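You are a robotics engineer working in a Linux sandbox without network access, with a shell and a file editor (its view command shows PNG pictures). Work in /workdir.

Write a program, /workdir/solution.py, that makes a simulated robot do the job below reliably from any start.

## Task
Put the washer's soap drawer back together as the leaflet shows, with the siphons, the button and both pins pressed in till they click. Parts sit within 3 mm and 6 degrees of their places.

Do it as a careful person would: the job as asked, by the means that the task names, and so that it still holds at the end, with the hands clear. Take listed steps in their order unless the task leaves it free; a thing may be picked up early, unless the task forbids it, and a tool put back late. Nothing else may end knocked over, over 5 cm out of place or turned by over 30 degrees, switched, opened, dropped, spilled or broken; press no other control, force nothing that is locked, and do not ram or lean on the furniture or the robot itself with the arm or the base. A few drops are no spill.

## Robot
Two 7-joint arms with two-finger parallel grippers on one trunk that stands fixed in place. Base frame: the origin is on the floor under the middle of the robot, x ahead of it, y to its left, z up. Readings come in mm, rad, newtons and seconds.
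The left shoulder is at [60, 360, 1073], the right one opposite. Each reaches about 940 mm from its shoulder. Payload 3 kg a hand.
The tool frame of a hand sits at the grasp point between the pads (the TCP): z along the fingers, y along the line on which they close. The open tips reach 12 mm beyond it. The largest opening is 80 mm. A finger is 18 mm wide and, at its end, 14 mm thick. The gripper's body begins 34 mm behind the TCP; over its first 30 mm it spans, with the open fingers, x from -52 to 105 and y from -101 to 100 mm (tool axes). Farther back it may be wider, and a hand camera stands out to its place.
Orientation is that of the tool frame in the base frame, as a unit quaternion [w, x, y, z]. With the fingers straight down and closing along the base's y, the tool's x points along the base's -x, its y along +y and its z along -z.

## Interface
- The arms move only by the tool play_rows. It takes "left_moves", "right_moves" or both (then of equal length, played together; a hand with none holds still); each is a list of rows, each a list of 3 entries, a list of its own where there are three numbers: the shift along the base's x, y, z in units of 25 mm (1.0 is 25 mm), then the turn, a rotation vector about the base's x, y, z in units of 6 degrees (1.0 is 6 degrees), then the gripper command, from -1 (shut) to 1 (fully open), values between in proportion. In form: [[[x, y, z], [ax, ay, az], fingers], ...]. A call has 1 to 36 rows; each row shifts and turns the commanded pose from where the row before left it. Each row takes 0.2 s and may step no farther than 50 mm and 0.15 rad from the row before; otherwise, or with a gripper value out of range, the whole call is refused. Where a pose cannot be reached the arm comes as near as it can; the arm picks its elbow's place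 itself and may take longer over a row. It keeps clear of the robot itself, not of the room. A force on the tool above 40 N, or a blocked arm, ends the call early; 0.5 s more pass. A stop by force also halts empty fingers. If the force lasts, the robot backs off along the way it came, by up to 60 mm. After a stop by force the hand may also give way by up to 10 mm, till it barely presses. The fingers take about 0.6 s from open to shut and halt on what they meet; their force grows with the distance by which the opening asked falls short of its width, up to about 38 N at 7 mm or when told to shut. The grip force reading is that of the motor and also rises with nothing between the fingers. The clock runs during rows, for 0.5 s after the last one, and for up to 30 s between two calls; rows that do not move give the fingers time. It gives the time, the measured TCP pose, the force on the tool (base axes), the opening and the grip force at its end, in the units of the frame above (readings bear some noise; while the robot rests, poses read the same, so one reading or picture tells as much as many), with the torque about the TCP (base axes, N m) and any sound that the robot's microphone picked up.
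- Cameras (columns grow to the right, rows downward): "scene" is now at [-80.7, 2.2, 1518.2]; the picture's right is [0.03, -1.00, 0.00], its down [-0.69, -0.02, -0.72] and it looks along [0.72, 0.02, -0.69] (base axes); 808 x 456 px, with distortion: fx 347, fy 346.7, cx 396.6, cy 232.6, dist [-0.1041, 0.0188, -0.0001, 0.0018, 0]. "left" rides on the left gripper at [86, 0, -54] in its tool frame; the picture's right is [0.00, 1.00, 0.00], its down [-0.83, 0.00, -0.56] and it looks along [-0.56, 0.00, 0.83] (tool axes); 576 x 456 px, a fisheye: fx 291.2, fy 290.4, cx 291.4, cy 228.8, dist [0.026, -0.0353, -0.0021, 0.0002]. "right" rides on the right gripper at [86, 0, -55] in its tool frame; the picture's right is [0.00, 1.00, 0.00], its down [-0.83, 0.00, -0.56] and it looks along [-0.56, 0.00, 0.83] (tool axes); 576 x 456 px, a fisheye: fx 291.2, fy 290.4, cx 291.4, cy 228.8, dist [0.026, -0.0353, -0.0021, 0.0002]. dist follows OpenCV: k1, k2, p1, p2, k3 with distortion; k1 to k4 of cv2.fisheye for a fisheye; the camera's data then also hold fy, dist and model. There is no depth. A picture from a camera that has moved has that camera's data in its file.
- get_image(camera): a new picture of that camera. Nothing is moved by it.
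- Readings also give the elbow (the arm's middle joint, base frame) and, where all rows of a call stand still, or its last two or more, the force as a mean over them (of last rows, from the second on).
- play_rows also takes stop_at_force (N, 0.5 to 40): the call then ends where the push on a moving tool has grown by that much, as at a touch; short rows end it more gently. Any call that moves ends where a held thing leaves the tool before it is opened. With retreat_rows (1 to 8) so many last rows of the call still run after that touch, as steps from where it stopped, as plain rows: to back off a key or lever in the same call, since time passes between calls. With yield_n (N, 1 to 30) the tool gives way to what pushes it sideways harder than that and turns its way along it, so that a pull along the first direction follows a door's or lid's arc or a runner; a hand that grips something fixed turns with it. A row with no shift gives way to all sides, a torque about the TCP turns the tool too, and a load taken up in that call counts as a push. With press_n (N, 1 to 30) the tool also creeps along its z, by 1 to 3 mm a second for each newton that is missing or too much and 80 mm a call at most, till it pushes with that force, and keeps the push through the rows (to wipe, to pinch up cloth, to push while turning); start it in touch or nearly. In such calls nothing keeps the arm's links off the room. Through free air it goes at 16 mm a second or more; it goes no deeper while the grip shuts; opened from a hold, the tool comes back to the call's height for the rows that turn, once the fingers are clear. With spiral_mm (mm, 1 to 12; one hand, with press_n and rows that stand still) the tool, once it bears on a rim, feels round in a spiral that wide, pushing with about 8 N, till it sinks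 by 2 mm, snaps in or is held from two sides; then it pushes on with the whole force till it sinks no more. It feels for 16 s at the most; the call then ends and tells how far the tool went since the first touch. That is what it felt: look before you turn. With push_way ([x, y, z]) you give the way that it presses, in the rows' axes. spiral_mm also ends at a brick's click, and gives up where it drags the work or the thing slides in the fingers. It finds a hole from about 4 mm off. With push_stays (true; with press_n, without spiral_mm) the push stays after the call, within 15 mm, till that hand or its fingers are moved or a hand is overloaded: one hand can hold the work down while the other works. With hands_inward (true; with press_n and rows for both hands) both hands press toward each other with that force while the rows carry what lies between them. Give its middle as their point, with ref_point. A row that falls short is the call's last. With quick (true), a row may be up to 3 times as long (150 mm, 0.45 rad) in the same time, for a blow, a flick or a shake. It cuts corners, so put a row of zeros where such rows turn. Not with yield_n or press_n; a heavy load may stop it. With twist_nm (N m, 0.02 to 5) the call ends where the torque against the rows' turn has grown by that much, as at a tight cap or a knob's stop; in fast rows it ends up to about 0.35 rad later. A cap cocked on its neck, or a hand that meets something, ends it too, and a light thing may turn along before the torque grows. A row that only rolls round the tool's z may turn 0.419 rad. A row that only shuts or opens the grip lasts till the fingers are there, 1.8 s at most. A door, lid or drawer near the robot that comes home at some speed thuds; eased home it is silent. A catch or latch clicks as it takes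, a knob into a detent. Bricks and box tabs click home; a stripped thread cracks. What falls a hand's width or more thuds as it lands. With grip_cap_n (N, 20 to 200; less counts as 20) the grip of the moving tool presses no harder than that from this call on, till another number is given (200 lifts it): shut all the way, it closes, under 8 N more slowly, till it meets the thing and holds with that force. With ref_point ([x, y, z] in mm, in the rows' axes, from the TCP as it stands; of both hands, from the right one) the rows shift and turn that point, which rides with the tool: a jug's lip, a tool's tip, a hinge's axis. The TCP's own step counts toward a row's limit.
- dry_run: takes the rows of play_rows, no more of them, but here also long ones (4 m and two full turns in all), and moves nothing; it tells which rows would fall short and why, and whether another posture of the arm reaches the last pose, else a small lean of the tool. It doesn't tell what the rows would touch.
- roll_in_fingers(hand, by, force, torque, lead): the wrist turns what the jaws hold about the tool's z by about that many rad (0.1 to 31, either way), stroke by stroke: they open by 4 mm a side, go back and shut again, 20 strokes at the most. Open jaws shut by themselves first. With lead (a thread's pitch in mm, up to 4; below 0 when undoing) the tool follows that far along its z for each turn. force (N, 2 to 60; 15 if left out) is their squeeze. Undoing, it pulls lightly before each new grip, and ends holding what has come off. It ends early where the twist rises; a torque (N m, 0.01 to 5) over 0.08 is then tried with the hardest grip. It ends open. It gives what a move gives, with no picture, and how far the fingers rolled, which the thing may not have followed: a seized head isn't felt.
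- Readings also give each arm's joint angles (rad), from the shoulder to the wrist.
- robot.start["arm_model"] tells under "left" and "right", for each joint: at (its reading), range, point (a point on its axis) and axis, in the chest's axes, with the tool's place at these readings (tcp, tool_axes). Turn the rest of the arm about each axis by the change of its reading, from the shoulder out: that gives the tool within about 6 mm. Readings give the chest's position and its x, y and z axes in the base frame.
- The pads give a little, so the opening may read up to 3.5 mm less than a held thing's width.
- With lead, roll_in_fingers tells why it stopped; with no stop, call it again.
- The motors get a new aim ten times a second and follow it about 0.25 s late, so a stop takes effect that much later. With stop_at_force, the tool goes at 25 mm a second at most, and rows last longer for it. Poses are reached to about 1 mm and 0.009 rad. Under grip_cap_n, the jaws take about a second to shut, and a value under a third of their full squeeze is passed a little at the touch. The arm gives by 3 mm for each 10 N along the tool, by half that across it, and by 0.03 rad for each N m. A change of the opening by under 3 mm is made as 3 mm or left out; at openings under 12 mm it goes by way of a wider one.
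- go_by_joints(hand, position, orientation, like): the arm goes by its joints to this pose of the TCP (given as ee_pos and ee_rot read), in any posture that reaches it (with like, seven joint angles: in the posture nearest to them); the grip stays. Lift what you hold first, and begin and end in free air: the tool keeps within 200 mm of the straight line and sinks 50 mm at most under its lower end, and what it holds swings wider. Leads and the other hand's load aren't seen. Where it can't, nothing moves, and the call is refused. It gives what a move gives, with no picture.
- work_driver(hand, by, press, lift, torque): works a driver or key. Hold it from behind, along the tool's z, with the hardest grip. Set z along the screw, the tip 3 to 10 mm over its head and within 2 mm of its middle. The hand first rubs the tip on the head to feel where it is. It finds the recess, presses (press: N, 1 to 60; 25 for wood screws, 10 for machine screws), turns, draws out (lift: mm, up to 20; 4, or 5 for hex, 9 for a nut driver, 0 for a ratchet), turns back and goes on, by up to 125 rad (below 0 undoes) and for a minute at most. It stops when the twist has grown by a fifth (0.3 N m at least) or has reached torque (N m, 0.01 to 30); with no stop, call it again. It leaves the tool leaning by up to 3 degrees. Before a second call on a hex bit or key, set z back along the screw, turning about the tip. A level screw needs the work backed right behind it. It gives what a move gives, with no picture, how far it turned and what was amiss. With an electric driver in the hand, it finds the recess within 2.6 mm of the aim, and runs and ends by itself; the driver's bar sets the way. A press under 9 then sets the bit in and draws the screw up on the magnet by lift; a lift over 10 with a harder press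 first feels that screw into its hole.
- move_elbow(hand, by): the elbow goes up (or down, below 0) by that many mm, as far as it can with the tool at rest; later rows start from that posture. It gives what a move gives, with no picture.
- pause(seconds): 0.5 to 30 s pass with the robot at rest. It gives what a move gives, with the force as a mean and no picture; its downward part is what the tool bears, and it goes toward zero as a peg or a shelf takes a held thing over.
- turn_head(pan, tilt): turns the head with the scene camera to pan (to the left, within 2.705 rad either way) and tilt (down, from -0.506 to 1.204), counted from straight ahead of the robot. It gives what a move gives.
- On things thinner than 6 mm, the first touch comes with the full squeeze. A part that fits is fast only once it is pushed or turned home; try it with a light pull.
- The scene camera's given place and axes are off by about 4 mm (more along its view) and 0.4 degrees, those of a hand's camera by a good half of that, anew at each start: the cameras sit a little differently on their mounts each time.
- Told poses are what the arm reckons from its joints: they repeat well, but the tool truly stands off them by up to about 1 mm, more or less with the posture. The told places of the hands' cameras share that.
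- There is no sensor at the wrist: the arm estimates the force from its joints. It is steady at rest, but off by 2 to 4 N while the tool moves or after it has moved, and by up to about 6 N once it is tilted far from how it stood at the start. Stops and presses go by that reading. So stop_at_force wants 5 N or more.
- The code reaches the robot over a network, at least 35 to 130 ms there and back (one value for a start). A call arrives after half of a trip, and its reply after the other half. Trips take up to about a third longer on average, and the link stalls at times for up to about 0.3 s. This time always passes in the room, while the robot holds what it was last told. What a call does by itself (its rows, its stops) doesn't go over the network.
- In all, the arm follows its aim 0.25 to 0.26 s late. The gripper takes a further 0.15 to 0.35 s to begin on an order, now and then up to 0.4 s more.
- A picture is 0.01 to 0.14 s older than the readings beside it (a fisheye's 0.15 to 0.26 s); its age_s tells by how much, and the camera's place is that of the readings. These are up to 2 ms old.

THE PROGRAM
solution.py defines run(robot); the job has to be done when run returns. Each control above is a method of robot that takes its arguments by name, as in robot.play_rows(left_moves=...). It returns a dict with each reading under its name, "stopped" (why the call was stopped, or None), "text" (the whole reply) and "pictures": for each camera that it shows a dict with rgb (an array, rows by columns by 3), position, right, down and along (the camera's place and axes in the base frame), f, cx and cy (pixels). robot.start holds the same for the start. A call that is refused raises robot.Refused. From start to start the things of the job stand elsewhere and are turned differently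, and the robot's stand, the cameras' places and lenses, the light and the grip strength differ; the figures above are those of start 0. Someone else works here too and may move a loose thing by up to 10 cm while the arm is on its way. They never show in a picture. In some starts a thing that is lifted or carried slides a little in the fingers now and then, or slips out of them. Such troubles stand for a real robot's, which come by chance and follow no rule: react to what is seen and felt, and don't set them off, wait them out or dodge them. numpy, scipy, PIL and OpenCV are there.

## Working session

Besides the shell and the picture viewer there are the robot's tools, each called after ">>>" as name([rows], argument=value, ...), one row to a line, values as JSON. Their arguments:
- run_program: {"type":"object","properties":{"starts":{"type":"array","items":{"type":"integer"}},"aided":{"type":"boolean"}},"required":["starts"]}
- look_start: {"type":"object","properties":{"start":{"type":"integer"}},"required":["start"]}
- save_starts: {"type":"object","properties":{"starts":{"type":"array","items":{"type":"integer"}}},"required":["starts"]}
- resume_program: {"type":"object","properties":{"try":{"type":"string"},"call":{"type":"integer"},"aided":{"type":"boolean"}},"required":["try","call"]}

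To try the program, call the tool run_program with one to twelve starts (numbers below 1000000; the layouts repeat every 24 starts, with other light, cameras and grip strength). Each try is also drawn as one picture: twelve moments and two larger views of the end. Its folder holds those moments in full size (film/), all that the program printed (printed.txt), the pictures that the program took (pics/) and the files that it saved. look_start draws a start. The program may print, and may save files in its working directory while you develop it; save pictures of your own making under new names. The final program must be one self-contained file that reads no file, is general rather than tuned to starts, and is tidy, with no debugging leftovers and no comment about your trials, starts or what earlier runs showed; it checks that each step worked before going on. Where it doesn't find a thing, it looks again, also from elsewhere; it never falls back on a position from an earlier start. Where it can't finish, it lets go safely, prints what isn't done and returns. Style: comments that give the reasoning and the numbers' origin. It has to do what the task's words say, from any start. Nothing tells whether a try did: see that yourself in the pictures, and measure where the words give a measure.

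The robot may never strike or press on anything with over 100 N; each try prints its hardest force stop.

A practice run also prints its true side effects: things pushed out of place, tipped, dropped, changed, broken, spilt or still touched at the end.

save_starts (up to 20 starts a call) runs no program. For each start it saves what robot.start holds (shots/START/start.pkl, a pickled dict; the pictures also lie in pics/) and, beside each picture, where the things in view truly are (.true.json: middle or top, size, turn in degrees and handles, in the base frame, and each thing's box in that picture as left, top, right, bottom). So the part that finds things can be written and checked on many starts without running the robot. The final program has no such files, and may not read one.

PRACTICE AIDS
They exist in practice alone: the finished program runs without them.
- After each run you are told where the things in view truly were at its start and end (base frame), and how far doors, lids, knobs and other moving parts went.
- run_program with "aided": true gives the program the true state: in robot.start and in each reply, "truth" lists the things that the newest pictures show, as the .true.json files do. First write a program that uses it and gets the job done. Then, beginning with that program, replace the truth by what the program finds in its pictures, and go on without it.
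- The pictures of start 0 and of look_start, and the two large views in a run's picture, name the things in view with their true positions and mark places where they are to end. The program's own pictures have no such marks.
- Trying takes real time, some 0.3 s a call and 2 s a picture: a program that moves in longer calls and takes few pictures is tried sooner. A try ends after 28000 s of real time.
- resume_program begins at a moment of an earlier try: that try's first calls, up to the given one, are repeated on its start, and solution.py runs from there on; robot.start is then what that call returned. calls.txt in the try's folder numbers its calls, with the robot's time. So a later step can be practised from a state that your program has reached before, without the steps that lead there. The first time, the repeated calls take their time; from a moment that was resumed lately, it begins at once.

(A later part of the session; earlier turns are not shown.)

```bash
cd /workdir && cat src/a_math.py src/b_shapes.py
```

```text
import copy
import functools
import itertools
from collections import namedtuple

import cv2
import numpy as np
from scipy import ndimage
from scipy.spatial import ConvexHull
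from scipy.spatial.transform import Rotation

# ------------------------------------------------------------------ geometry
# Lengths are mm, angles degrees unless said otherwise. A pose is a 4 x 4 matrix.

X, Y, Z = np.eye(3)


def unit(v):
    return v / np.maximum(np.linalg.norm(v, axis=-1, keepdims=True), 1e-9)


def dot(a, b):
    return (a * b).sum(-1)


def shift(x=0., y=0., z=0.):
    T = np.eye(4)
    T[:3, 3] = x, y, z
    return T


def turn(axis, degrees):
    T = np.eye(4)
    T[:3, :3] = Rotation.from_rotvec(np.radians(degrees) * np.asarray(axis)).as_matrix()
    return T


def nudge(d):
    """The pose made of a shift d[:3] and a rotation vector d[3:] in degrees."""
    return shift(*d[:3]) @ turn(np.asarray(d[3:6]), 1.)


def offset(T):
    """The inverse of nudge."""
    return np.r_[T[:3, 3], np.degrees(Rotation.from_matrix(T[:3, :3]).as_rotvec())]


def inverse(T):
    return np.linalg.inv(T)


def apply(T, points):
    return np.asarray(points, float) @ T[:3, :3].T + T[:3, 3]


def heading(v):
    return np.degrees(np.arctan2(v[1], v[0]))


def angle(a, b):
    return np.degrees(np.arccos(np.clip(dot(unit(a), unit(b)), -1, 1)))


def apart(A, B):
    return np.linalg.norm(A[:3, 3] - B[:3, 3])


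def twisted(A, B):
    return np.linalg.norm(offset(inverse(A) @ B)[3:])


def swing(a, b):
    """The rotation vector that turns the direction a into b the short way."""
    return unit(np.cross(a, b)) * angle(a, b)


def about(point, T):
    """The turn T made about this point."""
    return shift(*point) @ T @ shift(*-np.asarray(point))


def up(T, mm):
    return shift(z=mm) @ T


def drawn_back(T, mm):
    return T @ shift(z=-mm)


# -------------------------------------------------------------------- shapes
# The sizes were measured in close pictures of the parts. Each shape has its origin in the
# middle of its underside and z up, as it stands in the finished drawer.

def corners(box, radius=0.):
    """The corners of a box (x0, x1, y0, y1, z0, z1), rounded off with this radius."""
    b = np.reshape(box, (3, 2)).astype(float)
    points = np.array(list(itertools.product(*(b + [radius, -radius]))))
    if not radius:
        return points
    ways = unit(np.array([w for w in itertools.product((0., 1.), repeat=3) if any(w)]))
    return np.vstack([p + radius * ways * np.sign(p - b.mean(1)) for p in points])


def circle(x, y, z, radius, n=24):
    a = np.arange(n) * 2 * np.pi / n
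    return np.c_[x + radius * np.cos(a), y + radius * np.sin(a), np.full(n, float(z))]


def turned(*profile):
    """A convex turned piece from (radius, height) pairs."""
    return np.vstack([circle(0, 0, z, r) for r, z in profile])


def outline(z, *points):
    return np.array([(x, y, z) for x, y in points + points[:1]], float)


def window(x0, x1, y0, y1, z):
    return outline(z, (x0, y0), (x0, y1), (x1, y1), (x1, y0))


def hole(x, y, z, radius):
    return circle(x, y, z, radius, 16)[np.arange(0, -17, -1)]


class Shape:
    """boxes: what it hides and what a hand would hit. walls: the same with its hollows left open.
    pieces: convex point sets that give its silhouette. rims: further edges, with the bright or
    coloured face on their left. rests: how it usually lies on the bench. repeat: the turn after
    which it looks the same."""

    def __init__(self, kind, colour, boxes, pieces=None, rims=(), rests=(np.eye(4),), repeat=360, walls=None):
        self.kind, self.colour, self.rims, self.repeat = kind, colour, rims, repeat
        self.boxes, self.walls = (np.array(b, float).reshape(-1, 3, 2) for b in (boxes, walls or boxes))
        self.pieces = [corners(b) for b in boxes] if pieces is None else pieces
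        self.solid = self.pieces if kind in ('peg', 'cup') else [corners(b) for b in boxes]
        self.points = np.vstack(self.pieces or rims)
        self.middle = (self.points.min(0) + self.points.max(0)) / 2
        self.radius = np.linalg.norm(self.points - self.middle, axis=1).max()
        self.rests = [self.grounded(R @ shift(*-self.middle), 0) for R in rests]

    def grounded(self, T, level):
        """The pose T raised or lowered till the shape touches that level."""
        return shift(z=level - apply(T, self.points)[:, 2].min()) @ T


def plate_shape(colour, shoulder, tab, top):
    return Shape('plate', colour, [(-1.5, 1.5, -37, 37, 0, shoulder), (-1.5, 1.5, -tab, tab, shoulder, top)])


def cup_shape(colour):
    """A beaded rim on a wall that tapers toward the foot."""
    ring = lambda x, y, z, r: [c + np.sign(c) * (x - r, y - r, 0) for c in circle(1e-6, 1e-6, z, r, 16)]
    return Shape('cup', colour, [(-31, 31, -25, 25, 0, 44)],
                 [np.array(ring(30.6, 24.2, 44, 1.5) + ring(31.2, 24.8, 43.4, 1.5) + ring(31.2, 24.8, 42.5, 1.5)),
                  np.array(ring(31.6, 25.4, 43, 4.3) + ring(29.8, 24, 0, 4.3))], repeat=180,
                 walls=[(-31, 31, -25, 25, 0, 2), (-5, 5, -5, 5, 0, 39), (-31, 31, -25, -22, 0, 44),
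                        (-31, 31, 22, 25, 0, 44), (-31, -28, -25, 25, 0, 44), (28, 31, -25, 25, 0, 44)])


def peg_shape(colour, shank, head, lean):
    """shank and head are profiles for turned; lean is how it lies on its side."""
    (r, length), (R, top) = max(shank), (max(head)[0], head[-1][1])
    return Shape('peg', colour, [(-r, r, -r, r, 0, length), (-R, R, -R, R, length, top)],
                 [turned(*shank, (r, length + 2)), turned(*head)], rests=[turn(Y, lean)])


def siphon_shape(colour):
    return peg_shape(colour, [(8.5, 0), (9, .6), (9, 40)], [(9, 40), (11.5, 42.4), (11.5, 52.6), (10.1, 54)], 86.5)


PIN = peg_shape('black', [(1.7, 0), (3, 2.5), (3, 20)], [(8, 20.1), (8, 31.8), (6.8, 33)], 92)
RIM = 55                        # height of the body's top
BODY = np.array([115, 68, RIM])  # its corner
GROOVES = 35, -25, -92          # where the plates stand along it
SLOTS = -50, 0, 50              # where they stand along the draining block
SHAPES = {
    # An A3 sheet that leans back and faces the robot; only its foot shows against the bench.
    'leaflet': Shape('stand', 'white', [(0, 60, -210, 210, 0, 297)], [],
                     [np.array([(0, 210, 100), (0, 210, 0), (0, -210, 0), (0, -210, 100.)])],
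                     [turn(Z, -40) @ turn(Y, 27)], repeat=80),
    'body': Shape(
        'body', 'white', [(-115, 115, -68, 68, 0, RIM), (115, 122, -20, 20, 0, 50)], None,
        [outline(RIM, (115, -68), (115, 68), (-115, 68), (-115, 10), (95, 10), (95, -65), (-115, -65), (-115, -68)),
         window(-64, 0, 13, 65, RIM), window(4, 68, 13, 65, RIM),
         hole(-98.5, 39, RIM, 4.6), hole(105, 42, RIM, 3.7), hole(105, -42, RIM, 3.7)],
        walls=[(-115, 115, -68, 68, 0, 4), (95, 115, -68, 68, 0, RIM), (115, 122, -20, 20, 0, 50),
               *((-115, 95, y, y + 3, 0, RIM) for y in (-68, 10, 65)),                      # long walls
               *((x0, x1, 10, 68, 0, RIM) for x0, x1 in ((-115, -64), (0, 4), (68, 95))),   # round the cups' bays
               *((x - 5, x + 5, y, y + 4, 0, RIM) for x in GROOVES for y in (-65, 6)),      # ribs
               *((x - 3, x + 3, 36, 42, 0, 64) for x in (-76, 80))]),                       # studs
    'front': Shape(
        'front', 'white', [(3, 11, -76, 76, 0, 70), (-24, 3, -55, 55, 55, 58), (11, 25, -46, 46, 22, 40),
                           (-5, 3, -28, 28, 0, 55)],
        [corners((3, 10.7, -76, 76, 0, 70), 2), corners((-24, 4, -55, 55, 56, 58))],
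        [hole(-15.5, 42, 58, 4), hole(-15.5, -42, 58, 4)]),
    'draining block': Shape('stand', 'wood', [(-75, 75, -45, 45, 0, 22)], repeat=180),
    'pin holder': Shape('stand', 'wood', [(-22, 22, -68, 68, 0, 24)], repeat=180),
    'divider': plate_shape('green', 50, 22, 65),
    'gate': plate_shape('blue', 46, 16, 66),
    'strainer': plate_shape('grey', 50, 13, 64),
    'bleach cup': cup_shape('yellow'),
    'softener cup': cup_shape('pink'),
    'cover': Shape(
        'cover', 'teal', [(-86, 86, 20, 27, 0, 3), (-86, 86, -27, -20, 0, 3), (66, 86, -27, 27, 0, 3),
                          (-86, -66, -27, 27, 0, 3), (-6, 6, -20, 20, 0, 18)], None,
        [hole(78, 0, 3, 3.7), hole(-78, 0, 3, 3.7)], repeat=180),
    'bleach siphon': siphon_shape('yellow'),
    'softener siphon': siphon_shape('pink'),
    'button': peg_shape('red', [(2.3, 0), (4, 2.5), (4, 16)], [(11, 16.1), (11, 27.7), (9.7, 29)], 91),
    'first pin': PIN,
    'second pin': PIN,
}


def hand_boxes(opening):
    """The gripper in its tool frame: fingers, body, the box on its back, camera, wrist."""
    g = opening / 2
    boxes = [(-9, 9, g, g + 14.5, -6, 12), (-10, 10, g + 8, g + 21, -14, -6), (-11, 11, g + 12, g + 27, -34, -14)]
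    boxes += [(x0, x1, -y1, -y0, z0, z1) for x0, x1, y0, y1, z0, z1 in boxes]
    return np.array(boxes + [(-23, 23, -101, 101, -50, -34), (-32, 32, -104, 104, -110, -50),
                             (-52, -23, -21, 21, -92, -48), (72, 106, -13, 13, -78, -45),
                             (23, 72, -6, 6, -100, -68), (-55, 55, -55, 55, -250, -100)], float).reshape(-1, 3, 2)


def pad_shape(opening):
    """The edges of the two black finger pads as the hand's own camera sees them."""
    g = opening / 2
    lines = [np.array([(9, g + .5, 9.5), (9, g + 9.3, 9.5), (9, g + 9.3, -5.5)]),
             np.array([(8, g + 8, -5.5), (-9, g + 8, -5.5), (-9, g + 1, -5.5)])]
    return Shape('pads', 'dark', [], [], [l[::-1] for l in lines] + [l * [1, -1, 1] for l in lines])
```

```bash
cd /workdir && cat src/c_view.py
```

```text
# ------------------------------------------------------------------ pictures

BENCH = 740.                            # height of the bench top
BENCH_CHROMA = np.array([.14, -.18])    # its log R/G and log B/G where white things have about 0


def ramp(v, zero, one):
    return np.clip((v - zero) / (one - zero), 0, 1)


class View:
    """A fisheye picture taken from the pose tool @ mount. white is the camera's colour of a
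    neutral thing (log R/G, log B/G) and its usual log brightness of the bench."""

    def __init__(self, picture, tool, mount, opening, white):
        self.picture, self.tool, self.opening, self.white = picture, tool, opening, white
        self.pose = tool @ mount
        rgb = np.asarray(picture['rgb'], np.float32)
        self.rgb = cv2.GaussianBlur(rgb, (0, 0), .6)
        self.linear = cv2.GaussianBlur((rgb / 255) ** 2.2, (0, 0), .6)   # edges are unbiased in linear light
        self.size = np.array(rgb.shape[1::-1])
        self.maps = {}

    @property
    def eye(self):
        return self.pose[:3, 3]

    def project(self, points, pose=None):
        pose = self.pose if pose is None else pose
        c = (points - pose[:3, 3]) @ pose[:3, :3]
        p = self.picture
        r = np.hypot(c[..., 0], c[..., 1])
        t = np.minimum(np.arctan2(r, c[..., 2]), 1.45)
        s = t * np.polyval([*p['dist'][3::-1], 1], t * t) / np.maximum(r, 1e-9)
        return np.stack([p['cx'] + p['f'] * s * c[..., 0], p['cy'] + p['fy'] * s * c[..., 1]], -1)

    def rays(self, pixels):
        """The inverse of project, as unit vectors."""
        p, t = self.picture, np.linspace(0, 1.45, 200)
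        flat = (pixels - [p['cx'], p['cy']]) / [p['f'], p['fy']]
        t = np.interp(np.linalg.norm(flat, axis=1), t * np.polyval([*p['dist'][3::-1], 1], t * t), t)
        return np.c_[unit(flat) * np.sin(t)[:, None], np.cos(t)] @ self.pose[:3, :3].T

    def inside(self, pixels, border=6):
        """True for pixels in the frame and in the lens's lit circle, whose radius is 1.02 f."""
        p = self.picture
        lit = np.hypot(pixels[..., 0] - p['cx'], pixels[..., 1] - p['cy']) < 1.02 * p['f'] - border
        return lit & ((pixels > border) & (pixels < self.size - border)).all(-1)

    def sees(self, points, others=(), grow=1.):
        """True for points in the picture that neither the hand nor the others (boxes, pose) hide."""
        ok = self.inside(self.project(points))
        for boxes, pose in [(hand_boxes(self.opening)[:8], self.tool), *others]:
            ok[ok] = ~hidden(self.eye, points[ok], pose, boxes, grow)
        return ok

    def sample(self, image, pixels):
        u = pixels.astype(np.float32)
        return cv2.remap(image, u[..., 0], u[..., 1], cv2.INTER_LINEAR, borderMode=cv2.BORDER_REPLICATE)

    def tones(self):
        """Log brightness over the bench's, and the chroma log R/G and log B/G."""
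        if 'tones' not in self.maps:
            log = np.log(self.rgb + 4)
            a, b = log[..., 0] - log[..., 1] - self.white[0], log[..., 2] - log[..., 1] - self.white[1]
            light = log.mean(-1)
            bench = np.hypot(a - BENCH_CHROMA[0], b - BENCH_CHROMA[1]) < .06
            level = np.median(light[bench]) if bench.mean() > .05 else self.white[2]
            self.maps['tones'] = light - level, a, b
        return self.maps['tones']

    def colour(self, name):
        """How much each pixel looks like this colour, 0 to 1. The limits lie between the tones
        measured on the parts, in sun and shade, and those of the bench, whose a - b is 0.32."""
        if name not in self.maps:
            light, a, b = self.tones()
            neutral = ramp(a - b, .24, .14) * ramp(np.hypot(a, b), .25, .17)
            self.maps[name] = {
                'bright': lambda: ramp(light, -1.5, 1.2),
                'dark': lambda: ramp(light, .3, -2.),
                'white': lambda: neutral * ramp(light, -.6, -.15),
                'grey': lambda: ramp(a - b, .28, .16) * ramp(np.hypot(a, b), .3, .2) * ramp(light, .45, .2),
                'black': lambda: ramp(a - b, .33, .18) * ramp(np.hypot(a, b), .3, .2) * ramp(light, .05, -.35),
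                'wood': lambda: ramp(a - b + .3 * light, .36, .46) * ramp(-b - 2.3 * a, .2, .1) * ramp(b, -.15, -.2),
                'yellow': lambda: ramp(-b - 2.3 * a, .08, .3) * ramp(b, -.25, -.4) * ramp(a, -.06, 0),
                'pink': lambda: ramp(a + b, .06, .22) * ramp(b - .1 * a, -.08, -.02) * ramp(a, .03, .12),
                'red': lambda: ramp(a, .28, .5) * ramp(b - .1 * a, -.01, -.06) * ramp(b, -.35, -.25),
                'teal': lambda: ramp(a, -.06, -.22) * ramp(np.abs(b) + .2 * a, .08, .03),
                'blue': lambda: ramp(b - a, .05, .25) * ramp(b + .3 * a, 0, .06) * ramp(a, .05, -.02),
                'green': lambda: ramp(a, .02, -.12) * ramp(b, -.14, -.26),
            }[name]().astype(np.float32)
        return self.maps[name]


def first_hit(eye, rays, T, boxes, grow=0.):
    """How many times its length each ray goes from the eye till it meets the boxes at the pose T."""
    start = (eye - T[:3, 3]) @ T[:3, :3]
    way = rays @ T[:3, :3]
    way[np.abs(way) < 1e-9] = 1e-9
    lo, hi = ((boxes[:, :, k] + g - start) / way[:, None] for k, g in ((0, -grow), (1, grow)))
    near, far = np.minimum(lo, hi).max(-1), np.maximum(lo, hi).min(-1)
    return np.where((near < far) & (far > 0), near, np.inf).min(1, initial=np.inf)


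def hidden(eye, points, T, boxes, grow=0.):
    return first_hit(eye, points - eye, T, boxes, grow) < 1


def cross(a, b):
    return a[..., [1, 2, 0]] * b[..., [2, 0, 1]] - a[..., [2, 0, 1]] * b[..., [1, 2, 0]]


def along_line(line, step):
    """Points at even steps along a polyline, each with its direction. The 0.6 mm on either
    side of a sharp corner are left out, since blur rounds the corner."""
    sides = line[1:] - line[:-1]
    lengths = np.linalg.norm(sides, axis=1)
    ways, ends = unit(sides), np.cumsum(lengths)
    s = np.arange(step / 2, ends[-1], step)
    i = np.searchsorted(ends, s)
    left, gone = ends[i] - s, s - ends[i] + lengths[i]
    sharp = dot(ways, np.roll(ways, 1, 0)) < .5
    keep = ~(sharp[i] & (gone < .6) | np.roll(sharp, -1)[i] & (left < .6))
    return (line[i] + gone[:, None] * ways[i])[keep], ways[i][keep]


def silhouette(shape, eye, step):
    """Points on the shape's outline as seen from the eye, all in the shape's frame, and for
    each the direction that leads out of the outline."""
    loops, walls, points, outward = [], [], [], []
    for piece in shape.pieces:
        rays = unit(piece - eye)
        ahead = unit(rays.mean(0))
        u = unit(cross(ahead, np.eye(3)[np.argmin(np.abs(ahead))]))
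        flat = rays @ np.array([u, cross(ahead, u)]).T / np.maximum(rays @ ahead, .02)[:, None]
        order = cv2.convexHull(flat.astype(np.float32), returnPoints=False)[:, 0]
        order = np.append(order, order[0])
        loops.append(piece[order])
        walls.append(unit(cross(rays[order[1:]], rays[order[:-1]])))
    for i, loop in enumerate(loops):
        p, way = along_line(loop, step)
        out = unit(cross(way, p - eye))
        free = np.ones(len(p), bool)
        for wall in walls[:i] + walls[i + 1:]:
            free &= ((p + .8 * out - eye) @ wall.T).max(1) > 0
        points.append(p[free])
        outward.append(out[free])
    return np.vstack(points), np.vstack(outward)


def rim_points(shape, rim, eye, step):
    """The like of silhouette for one of the shape's rims."""
    p, way = along_line(rim, min(step, np.linalg.norm(np.ptp(rim, axis=0)) / 5))
    free = ~hidden(eye, p + .3 * unit(eye - p) + .1 * Z, np.eye(4), shape.boxes, -.2)
    return p[free], unit(cross(p - eye, way))[free]


def visible_edges(view, shape, T, others):
    """The edge points of a shape at T that can be seen: the points (own frame), their pixels,
    their outward normals in the picture and the pixels per mm along those."""
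    eye = (view.eye - T[:3, 3]) @ T[:3, :3]
    step = np.clip(np.linalg.norm(eye - shape.middle) / 90, 1, 3) * max(1, shape.radius / 80)
    edges = [rim_points(shape, rim, eye, step) for rim in shape.rims]
    if shape.pieces and shape.kind != 'body':   # the body's foot is blurred by its shadow
        edges.append(silhouette(shape, eye, step))
    points, outward = (np.vstack(e) for e in zip(*edges))
    if shape.kind != 'pads':
        ok = view.sees(apply(T, points), others, 1.2)
        if shape.kind == 'body':   # where an outer wall shows, its foot would be taken for its top
            ok &= ~((np.abs(points) > BODY - .01) & (eye * np.sign(points) > BODY))[:, :2].any(1)
        points, outward = points[ok], outward[ok]
    pixels = view.project(apply(T, points))
    way = view.project(apply(T, points + .2 * unit(cross(outward, points - eye)))) - pixels
    normals = unit(way[:, ::-1] * [1, -1])
    scale = dot(view.project(apply(T, points + .2 * outward)) - pixels, normals) / .2
    return points, pixels, normals * np.sign(scale)[:, None], np.abs(scale)


def find_edges(view, colour, pixels, normals, reach, plain=False):
    """For each pixel the signed distance along its normal to the best step within reach that
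    has the colour on its inner side, and how clear that step is (0 for none). With plain, the
    outer side may be another shade of that colour."""
    s = np.arange(-np.ceil(reach) - 3, np.ceil(reach) + 3.1, .5)
    across = normals[:, ::-1] * [1, -1]
    lines = [pixels[:, None] + s[:, None] * normals[:, None] + t * across[:, None] for t in (-1, 0, 1)]
    profile = lambda image: sum(view.sample(image, u) for u in lines) / 3
    at = lambda a, k: a[:, 6 + k:len(s) - 6 + k]
    rgb, linear, like = profile(view.rgb), profile(view.linear), profile(view.colour(colour))
    step = np.linalg.norm(at(rgb, 1) - at(rgb, -1), axis=-1)
    slope = [np.linalg.norm(at(linear, k + 1) - at(linear, k - 1), axis=-1) for k in (-1, 0, 1)]
    contrast = np.maximum(at(like, -3), at(like, -5)) - (at(like, 3) + at(like, 5)) / 2
    if colour in ('white', 'black', 'dark'):   # these also stand out by brightness alone
        shade = profile(view.colour('bright' if colour == 'white' else 'dark'))
        contrast = np.maximum(contrast, 8 * (at(shade, -2) - at(shade, 2)) * ramp(at(like, -3), .1, .4))
    if plain:
        contrast = np.maximum(contrast, .4 * ramp(at(like, -4), .2, .6) * ramp(step, 5, 15))
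    clear = (slope[1] >= slope[0]) * (slope[1] > slope[2]) * ramp(contrast, .1, .5) * ramp(step, 2, 9)
    best = np.argmax(clear * np.minimum(step, 40) ** .5 * np.exp(-(s[6:-6] / reach) ** 2), 1)
    lo, mid, hi, clear = (g[np.arange(len(best)), best] for g in (*slope, clear))
    return s[6:-6][best] + np.clip(.25 * (hi - lo) / np.maximum(2 * mid - lo - hi, 1e-9), -.25, .25), clear


# share: the part of the visible edge found where it should be; rough: the same within about a mm;
# count: the edge points visible; mount: the correction to the camera's pose.
Fit = namedtuple('Fit', 'pose share rough count mount')
FIXED = (0,) * 6
ON_BENCH = (30, 30, .7, 0, 0, 30)


def fit(views, shape, T, others=(), free=ON_BENCH, frame=None, reach=6., mount_free=FIXED, plain=False, riders=()):
    """Move a shape till its edges lie on those in the views. free is how far each of the six
    ways of nudge may be off (0 holds it), in the frame given, by default the base's axes at
    the shape's middle. mount_free does the same for the camera. reach is how far off the
    edges may be at first. riders (shape, pose in the shape's frame) move along and lend their
    edges; these count less toward the end, since a rider has a mm of play."""
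    frame = shift(*apply(T, shape.middle)) if frame is None else frame
    local, members = inverse(frame) @ T, [(shape, np.eye(4)), *riders]
    prior = np.r_[free, mount_free, .2].astype(float)   # last: blur may grow a shape by 0.2 px
    used = np.flatnonzero(prior)
    x, shares = np.zeros(13), []
    place = lambda v: frame @ nudge(v[:6]) @ local
    for mm in [reach * .6 ** k for k in range(8) if reach * .6 ** k > 1.] + [1., .7, .5]:
        terms = []
        here, moved = place(x), {k: x + .05 * np.eye(13)[k] for k in used[:-1]}
        moved = {k: (place(v), nudge(v[6:12])) for k, v in moved.items()}
        for view, (i, (member, on)) in itertools.product(views, enumerate(members)):
            hiders = [*others, *((s.boxes, here @ p) for s, p in members[:i] + members[i + 1:])]
            view.pose, rest = view.pose @ nudge(x[6:12]), view.pose
            points, pixels, normals, scale = visible_edges(view, member, here @ on, hiders)
            view.pose = rest
            if len(points) < 4:
                continue
            px = np.clip(max(mm, 1.5 * bool(i)) * np.median(scale), 1.5, 25)
            miss, clear = find_edges(view, member.colour, pixels, normals, 1.3 * px, plain)
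            J = np.ones((len(points), 13))
            for k, (there, mount) in moved.items():
                J[:, k] = dot(view.project(apply(there @ on, points), rest @ mount) - pixels, normals) / .05
            terms.append((J[:, used], miss - x[12], clear, np.full(len(miss), .4 * px)))
        if not terms:
            return Fit(T, 0., 0., 0, np.eye(4))
        J, miss, clear, spread = (np.concatenate(a) for a in zip(*terms))
        move = np.zeros(len(used))
        for _ in range(4):   # Cauchy weights; neighbouring points err alike, hence the 0.3
            w = .3 * clear / (1 + ((miss - J @ move) / spread) ** 2) / spread ** 2
            move = np.linalg.solve(J.T @ (J * w[:, None]) + np.diag(prior[used] ** -2),
                                   J.T @ (w * miss) - x[used] / prior[used] ** 2)
        x[used] += move
        shares.append(np.mean((clear > .2) & (np.abs(miss - J @ move) < 2 * spread)))
    return Fit(place(x), shares[-1], max(shares[-3:]), len(miss), nudge(x[6:12]))


def contrast(views, shape, T, others, shifts=np.zeros((1, 3)), margin=0.):
    """How much more of the shape's colour lies just inside its outline than outside (up to 1),
    for each small shift of T. A mostly hidden outline counts for less."""
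    total, seen, most = np.zeros(len(shifts)), 0, 1
    for view in views:
        eye = (view.eye - T[:3, 3]) @ T[:3, :3]
        points, outward = (silhouette(shape, eye, shape.radius / 9) if shape.pieces else
                           rim_points(shape, shape.rims[0], eye, shape.radius / 15))
        blur = np.linalg.norm(eye - shape.middle) / 200   # 1.5 px
        ok = view.sees(apply(T, points + blur * outward), others)
        most = max(most, len(ok))
        if ok.any():
            inner, outer = (view.project(apply(T, (points + d * outward)[ok]))
                            for d in (-np.clip(margin, blur, 3), max(margin, 1.3 * blur)))
            moves = view.project(apply(T, points[ok]) + shifts[:, None]) - view.project(apply(T, points[ok]))
            inner, outer = (view.sample(view.colour(shape.colour), pixels + moves) for pixels in (inner, outer))
            total += (inner - outer).sum(1)
            seen += ok.sum()
    return total / max(seen, .6 * most * len(views), 1)


Found = namedtuple('Found', 'score pose')


def rated(views, shape, result, others):
    """A fit's pose with a score from 0 to 1 for its edges and its colour together."""
    return Found(np.sqrt(result.share * max(0, contrast(views, shape, result.pose, others)[0])), result.pose)


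def colour_peaks(views, shape, others, near, radius):
    """The places within radius of near where the views agree most on the shape's colour."""
    cell = np.clip(shape.radius / 8, 3, 8)
    axis = np.arange(-radius, radius + 1, cell)
    grid = np.stack(np.broadcast_arrays(near[0] + axis[:, None], near[1] + axis,
                                        BENCH + apply(shape.rests[0], shape.middle)[2]), -1)
    total, seen = np.zeros(grid.shape[:2]), np.zeros(grid.shape[:2])
    for view in views:
        free = np.ones(view.size[::-1], np.float32)
        for boxes, pose in [(hand_boxes(view.opening)[:8], view.tool), *others]:
            for box in boxes:
                c = apply(pose, corners(box + [-2, 2]))
                pixels = view.project((c[:, None] + c).reshape(-1, 3) / 2)   # the fisheye bends the edges
                if view.inside(pixels, -60).any():
                    cv2.fillConvexPoly(free, cv2.convexHull(pixels.astype(np.int32)), 0)
        pixels = view.project(grid)
        weight = view.inside(pixels) * view.sample(free, pixels)
        total += weight * view.sample(view.colour(shape.colour), pixels)
        seen += weight
    spread = min(shape.radius / 3, 35) / cell
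    level = total / (seen + .3)
    level = (cv2.GaussianBlur(level, (0, 0), spread)
             - .9 * (shape.kind == 'peg') * cv2.GaussianBlur(level, (0, 0), 3 * spread))   # a peg lies apart
    peaks = (level >= cv2.dilate(level, np.ones((int(3 * spread) | 1,) * 2))) & (level > max(.02, .2 * level.max()))
    if shape.kind != 'stand':   # what has to be picked up lies within the arms' 940 mm
        peaks &= np.hypot(grid[..., 0] - 60, np.abs(grid[..., 1]) - 360) < 930
    return grid[peaks][np.argsort(-level[peaks])[:6]]


def best_views(views, point, others, count=3):
    """The nearest few of the views that show this point or its surroundings."""
    around = point + circle(0, 0, 0, 25, 6)
    worth = [v.sees(around, others).mean() / np.linalg.norm(v.eye - point) ** 2 for v in views]
    return [views[i] for i in np.argsort(worth)[::-1][:count] if worth[i] > 0]


def search(views, shape, others, near, radius, riders=()):
    """Look for a shape that lies on the bench in its usual way."""
    margin = np.clip(shape.radius / 12, 2, 12)
    steps = np.arange(-8, 9) * margin * .8
    shifts = np.array(list(itertools.product(steps, steps, [0])))
    yaws = np.arange(0, shape.repeat, np.clip(900 / shape.radius, 4, 15))

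    def centred(best, T, close):
        scores = contrast(best, shape, T, close, shifts, margin)
        return scores.max(), shift(*shifts[scores.argmax()]) @ T

    guesses = []
    for place in colour_peaks(views, shape, others, near, radius):
        close = [o for o in others if np.linalg.norm(o[1][:3, 3] - place) < shape.radius + 330]
        best, kept = best_views(views, place, close), []
        for score, T in sorted((centred(best, shift(*place[:2], BENCH) @ turn(Z, yaw) @ rest, close)
                                for rest in shape.rests for yaw in yaws), key=lambda g: -g[0]):
            if len(kept) < 2 and all(25 < np.linalg.norm(offset(inverse(t) @ T)[3:]) < 155 for t in kept):
                kept.append(T)
                guesses.append((score, T, close))
    found = Found(0., None)
    for score, T, close in sorted(guesses, key=lambda g: -g[0])[:6]:
        if score <= .6 * found.score:
            break
        best = best_views(views, apply(T, shape.middle), close)
        for _ in range(1 + (shape.repeat == 360)):   # end for end, the outline may be much the same
            result = fit(best, shape, T, close, reach=1.5 * margin, riders=riders)
            T = centred(best, result.pose, close)[1]
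            if apart(T, result.pose) > margin:
                result = max(result, fit(best, shape, T, close, reach=margin, riders=riders), key=lambda f: f.share)
            found = max(found, rated(best, shape, result, close), key=lambda f: f.score)
            T = about(apply(result.pose, shape.middle), turn(Z, 180)) @ result.pose
    return found
```

```bash
cd /workdir && cat src/c_wiew_seek.py src/d_arm.py
```

```text
# ------------------------------------------------- a part that lies anyhow

@functools.lru_cache(None)
def surface(shape, count):
    """Points spread evenly over a shape, their outward normals and the area that each stands for."""
    hulls = [ConvexHull(piece) for piece in shape.solid]
    triangles = np.vstack([hull.points[hull.simplices] for hull in hulls])
    total = np.cumsum(areas(triangles))
    i = np.searchsorted(total, (np.arange(count) + .5) * total[-1] / count)
    points = np.einsum('ij,ijk->ik', np.random.default_rng(0).dirichlet((1, 1, 1), count), triangles[i])
    normals = np.vstack([hull.equations[:, :3] for hull in hulls])[i]
    free = np.all([((points + .1 * normals) @ h.equations[:, :3].T + h.equations[:, 3]).max(1) > 0 for h in hulls], 0)
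    return points[free], normals[free], total[-1] / count


def areas(triangles):
    return np.linalg.norm(cross(triangles[:, 1] - triangles[:, 0], triangles[:, 2] - triangles[:, 0]), axis=1) / 2


def witness(view, colour, others, alike):
    """A function that tells what the view says of points: 1 if it shows the colour there, -1 if
    not, 0 if they are hidden or in front of one of the things alike, which have that colour too."""
    pixels = np.stack(np.meshgrid(*(np.arange(0, n, 2) for n in view.size)), -1)
    rays = view.rays(pixels.reshape(-1, 2))
    reach = lambda things, grow: np.min([np.full(len(rays), np.inf)] + [
        first_hit(view.eye, rays, T, boxes, grow) for boxes, T in things], 0).reshape(pixels.shape[:2])
    depth = reach([(hand_boxes(view.opening)[:8], view.tool), *others], 0)
    says = (2 * view.colour(colour)[::2, ::2] - 1) * view.inside(pixels) * (reach(alike, 2) >= depth)

    def ask(points):
        cells = np.clip(view.project(points) / 2 + .5, 0, np.subtract(says.shape[::-1], 1)).astype(int)
        at = cells[..., 1], cells[..., 0]
        return says[at] * (np.linalg.norm(points - view.eye, axis=-1) < depth[at])
    return ask


def likely_poses(views, shape, others, alike, near, radius):
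    """Yields poses of any tilt in which the shape covers most of its colour and least of anything
    else. Round each lump of space that shows the colour from all sides, random poses climb uphill."""
    rng, ground = np.random.default_rng(0), Terrain(others, 2)
    witnesses = [witness(view, shape.colour, others, alike) for view in views]
    points, normals, _ = surface(shape, 400)
    points = points - shape.middle

    def worth(turns, places):
        R = turns.as_matrix().transpose(0, 2, 1)
        p, n = points @ R + places[:, None], normals @ R
        total = -len(views) * ramp(ground.above(p), -2, -8)
        for view, ask in zip(views, witnesses):   # a point counts by its area in the picture
            back = (view.eye - p) / 250
            total = total + ask(p) * np.maximum(0, dot(n, back)) / dot(back, back) ** 1.5
        return total.sum(1)

    cell = np.arange(-radius, radius, 4)
    grid = np.stack(np.meshgrid(near[0] + cell, near[1] + cell, BENCH + np.arange(2, 110, 4)), -1)
    votes = np.array([ask(grid) for ask in witnesses])
    lumps = np.maximum(0, votes.sum(0) + 2 * np.minimum(0, votes.min(0)) - 1) * (ground.above(grid) > 0)
    blurred = lambda size: ndimage.gaussian_filter(lumps, size * min(shape.radius, 40) / 4)
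    peaks = blurred(.3) - blurred(.9)
    quarters = Rotation.concatenate([Rotation.identity(100), Rotation.create_group('O')])   # now and then another face up
    for _ in range(3):
        gaps = np.linalg.norm(grid - grid.reshape(-1, 3)[peaks.argmax()], axis=-1)
        weight = (lumps * (gaps < shape.radius)).ravel()
        if peaks.max() <= 0 or not weight.any():
            return
        turns = Rotation.random(1500, random_state=rng)
        places = rng.choice(grid.reshape(-1, 3), 1500, p=weight / weight.sum()) + rng.normal(0, shape.radius / 8, (1500, 3))
        scores = worth(turns, places)
        for size in np.geomspace(1, .08, 24):
            kept = np.repeat(np.argsort(-scores)[:int(15 + 85 * size)], 10)   # each stays, and tries nine steps
            steps = rng.normal(0, size, (len(kept), 6)) * (rng.random((len(kept), 6)) < .5)
            hops = rng.integers(0, len(quarters), len(kept))
            steps[::10], hops[::10] = 0, 0
            turns = turns[kept] * Rotation.from_rotvec(.4 * steps[:, 3:]) * quarters[hops]
            places = places[kept] + min(shape.radius / 4, 10) * steps[:, :3]
            scores = worth(turns, places)
            best = scores.reshape(-1, 10).argmax(1) + np.arange(0, len(kept), 10)
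            turns, places, scores = turns[best], places[best], scores[best]
        poses = []
        for i in np.argsort(-scores):
            T = nudge(np.r_[places[i], np.degrees(turns[i].as_rotvec())]) @ shift(*-shape.middle)
            if scores[i] > .8 * scores.max() and all(mismatch(shape, T, other) > 4 for other in poses):
                poses.append(T)
        yield poses[:4]
        peaks[gaps < 1.5 * shape.radius] = 0


def mismatch(shape, A, B):
    """How far the shape at A sticks out of itself at B; 0 for poses that look the same."""
    return np.linalg.norm(apply(A, shape.points)[:, None] - apply(B, shape.points), axis=-1).min(1).max()


def flat_on_bench(shape, T):
    """The pose with a face of the shape's hull on the bench if T lies within 5 degrees and 3 mm of it."""
    hull = ConvexHull(shape.points)
    normals = hull.equations[:, :3] @ T[:3, :3].T
    size = areas(hull.points[hull.simplices]) * (angle(normals, -Z) < 5)
    flat = about(apply(T, shape.middle), turn(swing(normals[size.argmax()], -Z), 1.)) @ T
    if size.max() > 5 and apart(flat, shape.grounded(flat, BENCH)) < 3:
        return shape.grounded(flat, BENCH)


def mouth_shows(views, cup, T, others):
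    """A cup's outline is the same either way up. Above 0 if the inside of its rim shows at T's mouth."""
    total = 0
    mouth = Shape('mouth', cup.colour, cup.walls.reshape(-1, 6).tolist(), [], [window(-28, 28, -22, 22, 44)])
    for view in views:
        points, pixels, normals, _ = visible_edges(view, mouth, T, others)
        if len(points):
            total += np.sum((find_edges(view, cup.colour, pixels, normals, 1.5, True)[1] > .1) - .35)
    return total


def seek(views, shape, others, alike, near, radius):
    """Look for a part that may lie on anything, at any tilt."""
    found = Found(0., None) if shape.kind == 'plate' else search(views, shape, others, near, radius)
    for poses in likely_poses(views, shape, others, alike, near, radius):
        for T in poses:
            result = fit(views, shape, T, others, (5, 5, 5, 8, 8, 8), reach=3)
            flat = flat_on_bench(shape, result.pose)
            if flat is not None:
                result = fit(views, shape, flat, others, reach=2)
            found = max(found, rated(views, shape, result, others), key=lambda f: f.score)
        if found.score > .6:
            break
    if shape.kind == 'cup' and found.score:
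        ends = found.pose, found.pose @ about(shape.middle, turn(X, 180))
        return found._replace(pose=max(ends, key=lambda T: mouth_shows(views, shape, T, others)))
    if shape.kind == 'peg' and found.score:   # of its equal poses, the one with x down, as in rests
        return found._replace(pose=found.pose @ turn(Z, heading(-found.pose[2])))
    return found


# ---------------------------------------------------------------------- arms

DOWN = np.diag([-1., 1, -1, 1])     # fingers down, the camera on the robot's side


class Trouble(Exception):
    """A step did not work out; the message says what was seen or felt."""


class Lost(Trouble):
    """The fingers no longer hold the part; place is where it was held last."""

    def __init__(self, name, place):
        super().__init__(f'the {name} slipped out of the fingers')
        self.name, self.place = name, place


def facing(x, y, z, way, back=0.):
    """A tool pose whose camera looks along the heading way, the fingers tilted back toward it."""
    return shift(x, y, z) @ turn(Z, way) @ turn(Y, back) @ DOWN


def posture(side, poses):
    """Shoulder-to-wrist distance and joints 5 to 7 (rad) with the elbow up. side is 1 for the
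    left arm, -1 for the right. The link lengths are those of the robot's arm model."""
    poses = np.reshape(poses, (-1, 4, 4))
    upper, lower, bend = np.hypot(316, 82.5), np.hypot(384, 82.5), np.arctan2(82.5, 384)
    z = poses[:, :3, 2]
    flange = poses[:, :3, 3] - 207 * z - [60, 360 * side, 1073]
    square = lambda v, to: unit(v - dot(v, to)[:, None] * to)
    link = square(flange, z)
    for _ in range(6):   # the 88 mm wrist link and the forearm depend on each other
        wrist = flange - 88 * link
        reach = np.linalg.norm(wrist, axis=1)
        out, d = unit(wrist), np.clip(reach, 150, upper + lower - .01)
        up = square(Z, out)
        dip = bend + np.arccos((lower ** 2 + d ** 2 - upper ** 2) / (2 * lower * d))
        forearm = out * np.cos(dip)[:, None] - up * np.sin(dip)[:, None]
        link = unit(link + 2 * square(forearm, z))
    between = lambda a, b, axis: np.arctan2(dot(np.cross(a, b), axis), dot(a, b))
    elbow_axis, wrist_axis = np.cross(up, out), np.cross(link, z)
    q7 = -side * between(wrist_axis, poses[:, :3, 1], z)
    return (reach, -side * between(elbow_axis, wrist_axis, forearm),
            np.arctan2(dot(forearm, link), dot(forearm, z)), (q7 + 1.25 * np.pi) % (2 * np.pi) - 1.25 * np.pi)


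def within_reach(side, poses, spare=0.):
    """The arm stretches to 719 mm. The joint ranges are the arm model's less about 0.3 rad,
    since the arm picks its elbow's place itself."""
    reach, q5, q6, q7 = posture(side, poses)
    return ((reach < 715 - spare) & (reach > 260) & (np.abs(q5) < 2.3) & (q6 > -.1) & (q6 < 2.7)
            & (q7 > -3.35) & (q7 < 1.8))


def line(A, B, turns=0, step=45., twist=8.):
    """Poses from A to B: the fingers swing the short way while the tool rolls about them."""
    tilt = swing(A[:3, 2], B[:3, 2])
    roll = heading((inverse(turn(tilt, 1.) @ A) @ B)[:3, 0]) + 360 * turns
    n = int(np.ceil(max(1, apart(A, B) / step, np.hypot(np.linalg.norm(tilt), roll) / twist)))
    s = np.linspace(0, 1, n + 1)[:, None]
    poses = np.tile(np.eye(4), (n + 1, 1, 1))
    poses[:, :3, :3] = (Rotation.from_rotvec(s * np.radians(tilt)) * Rotation.from_matrix(A[:3, :3])
                        * Rotation.from_rotvec(s * np.radians(roll) * Z)).as_matrix()
    poses[:, :3, 3] = A[:3, 3] + s * (B - A)[:3, 3]
    return poses


class Arm:
    def __init__(self, robot, readings, name):
        self.robot, self.readings, self.name = robot, readings, name
        self.side = 1 if name == 'left' else -1
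        self.aim, self.asked = self.pose, 80.   # the commanded pose and opening
        self.white = np.array([0, 0, 4.7])
        self.mount = None
        self.load = None
        self.snapped = False   # a catch was heard since this was last cleared

    def calibrate(self, picture):
        """The camera sits a few mm off its told place. The finger pads in its picture show by
        how much, and right where it matters."""
        told = shift(*picture['position'])
        told[:3, :3] = Rotation.from_matrix(np.array([picture[k] for k in ('right', 'down', 'along')]).T).as_matrix()
        self.mount = inverse(self.pose) @ told
        result = fit([self.view(picture)], pad_shape(self.reading('opening')), self.pose, free=FIXED,
                     reach=7, mount_free=(3, 3, 4, .05, .05, .3))
        self.mount = self.mount @ result.mount
        return result.share

    def reading(self, what):
        return self.readings[self.name + '_' + what]

    @property
    def pose(self):
        T = shift(*self.reading('ee_pos'))
        T[:3, :3] = Rotation.from_quat(np.roll(self.reading('ee_rot'), -1)).as_matrix()
        return T

    def play(self, poses, **options):
        """Run from the commanded pose through these poses, a row each. Returns the last reply."""
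        for i in range(0, len(poses), 36):
            path = np.array([self.aim, *poses[i:i + 36]])
            turns = Rotation.from_matrix(path[1:, :3, :3] @ path[:-1, :3, :3].transpose(0, 2, 1)).as_rotvec()
            rows = [[(s / 25).tolist(), (np.degrees(t) / 6).tolist(), self.asked / 40 - 1]
                    for s, t in zip(np.diff(path[:, :3, 3], axis=0), turns)]
            reply = self.robot.play_rows(**{self.name + '_moves': rows}, **options)
            self.readings.update(reply)
            self.aim = path[-1]
            self.snapped |= 'snap' in reply['text']
            if reply['stopped']:   # the reply says where that leaves the commanded pose
                self.aim = self.pose
                if "row's line" in reply['text']:
                    fine = np.vstack([line(A, B, step=.1) for A, B in zip(path, path[1:])])
                    self.aim = min(fine, key=lambda T: apart(T, self.aim))
                break
        if self.load and ('left the tool' in reply['text'] or self.reading('opening') < .5 * self.load.grip.width):
            (name, _, pose), self.load = self.load, None
            raise Lost(name, apply(self.pose @ pose, SHAPES[name].middle))
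        return reply

    def way(self, A, B, **pace):
        """The line from A to B that keeps the last joint farthest inside its range."""
        best = None
        for turns in (0, -1, 1):
            poses = line(A, B, turns, **pace)
            q7 = np.unwrap(posture(self.side, poses)[3])
            excess = max(0, q7[1:].max() - 2.05, -3.62 - q7[1:].min())
            if best is None or excess < best[0] - .05:
                best = excess, poses[1:]
            if not excess:
                break
        return best[1]

    def move(self, *goals, step=45., twist=8., rest=0, **options):
        poses, here = [], self.aim
        for goal in goals:
            poses += list(self.way(here, goal, step=step, twist=twist))
            here = goal
        return self.play(poses + [here] * rest, **options)

    def feel(self, goal, step=2., force=7.):
        """Go straight to the goal in short rows unless the tool meets something; True if it did not.
        A stop comes 0.25 s late, which at 2 mm a row adds 2.5 mm, or 8 N."""
        return not self.move(goal, step=step, twist=1.5, stop_at_force=force)['stopped']

    def sync(self, share=1.):
        """Long moves leave the tool a mm or so off its aim. At rest in free air, count on from
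        where it is. Each landing scatters by 0.4 mm, so fine work takes only a share of the error."""
        self.aim = self.aim @ nudge(share * offset(inverse(self.aim) @ self.pose))

    def unwind(self, pose):
        """With the upper arm near upright, joints 1 and 3 can wind against each other till one
        is at its end. Take up this pose afresh, with the elbow on top."""
        inward = -self.side * np.radians(heading(pose[:2, 3] - (60, 360 * self.side)))
        like = [inward, .4, 0, 1.9, *(q[0] for q in posture(self.side, pose)[1:])]
        orientation = np.roll(Rotation.from_matrix(pose[:3, :3]).as_quat(), 1)
        try:
            self.readings.update(self.robot.go_by_joints(hand=self.name, position=pose[:3, 3].tolist(),
                                                         orientation=orientation.tolist(), like=like))
        except self.robot.Refused as refusal:
            raise Trouble(f'the {self.name} arm cannot get there: {refusal}') from None
        self.sync()

    def fingers(self, opening, rows=3):
        self.asked = float(np.clip(opening, 0, 80))
        self.play([self.aim] * rows)
        return self.reading('opening')

    def view(self, picture):
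        return View(picture, self.pose, self.mount, self.reading('opening'), self.white)

    def look(self):
        return self.view(self.robot.get_image(camera=self.name)['pictures'][self.name])

    def balance(self, views):
        """Take the camera's colour cast from the bench, which fills most of these views' middle."""
        grid = np.array(list(itertools.product(range(560, 860, 10), range(-350, 351, 10), [BENCH])))
        log = np.log(np.vstack([v.sample(v.rgb, v.project(grid)[None])[0][v.sees(grid)] for v in views]) + 4)
        tones = np.c_[log[:, [0, 2]] - log[:, 1:2], log.mean(1)]
        usual = np.linalg.norm(tones[:, :2] - np.median(tones[:, :2], 0), axis=1) < .1
        self.white[:] = np.median(tones[usual], 0) - np.r_[BENCH_CHROMA, 0]
        for view in views:
            view.maps.clear()
```

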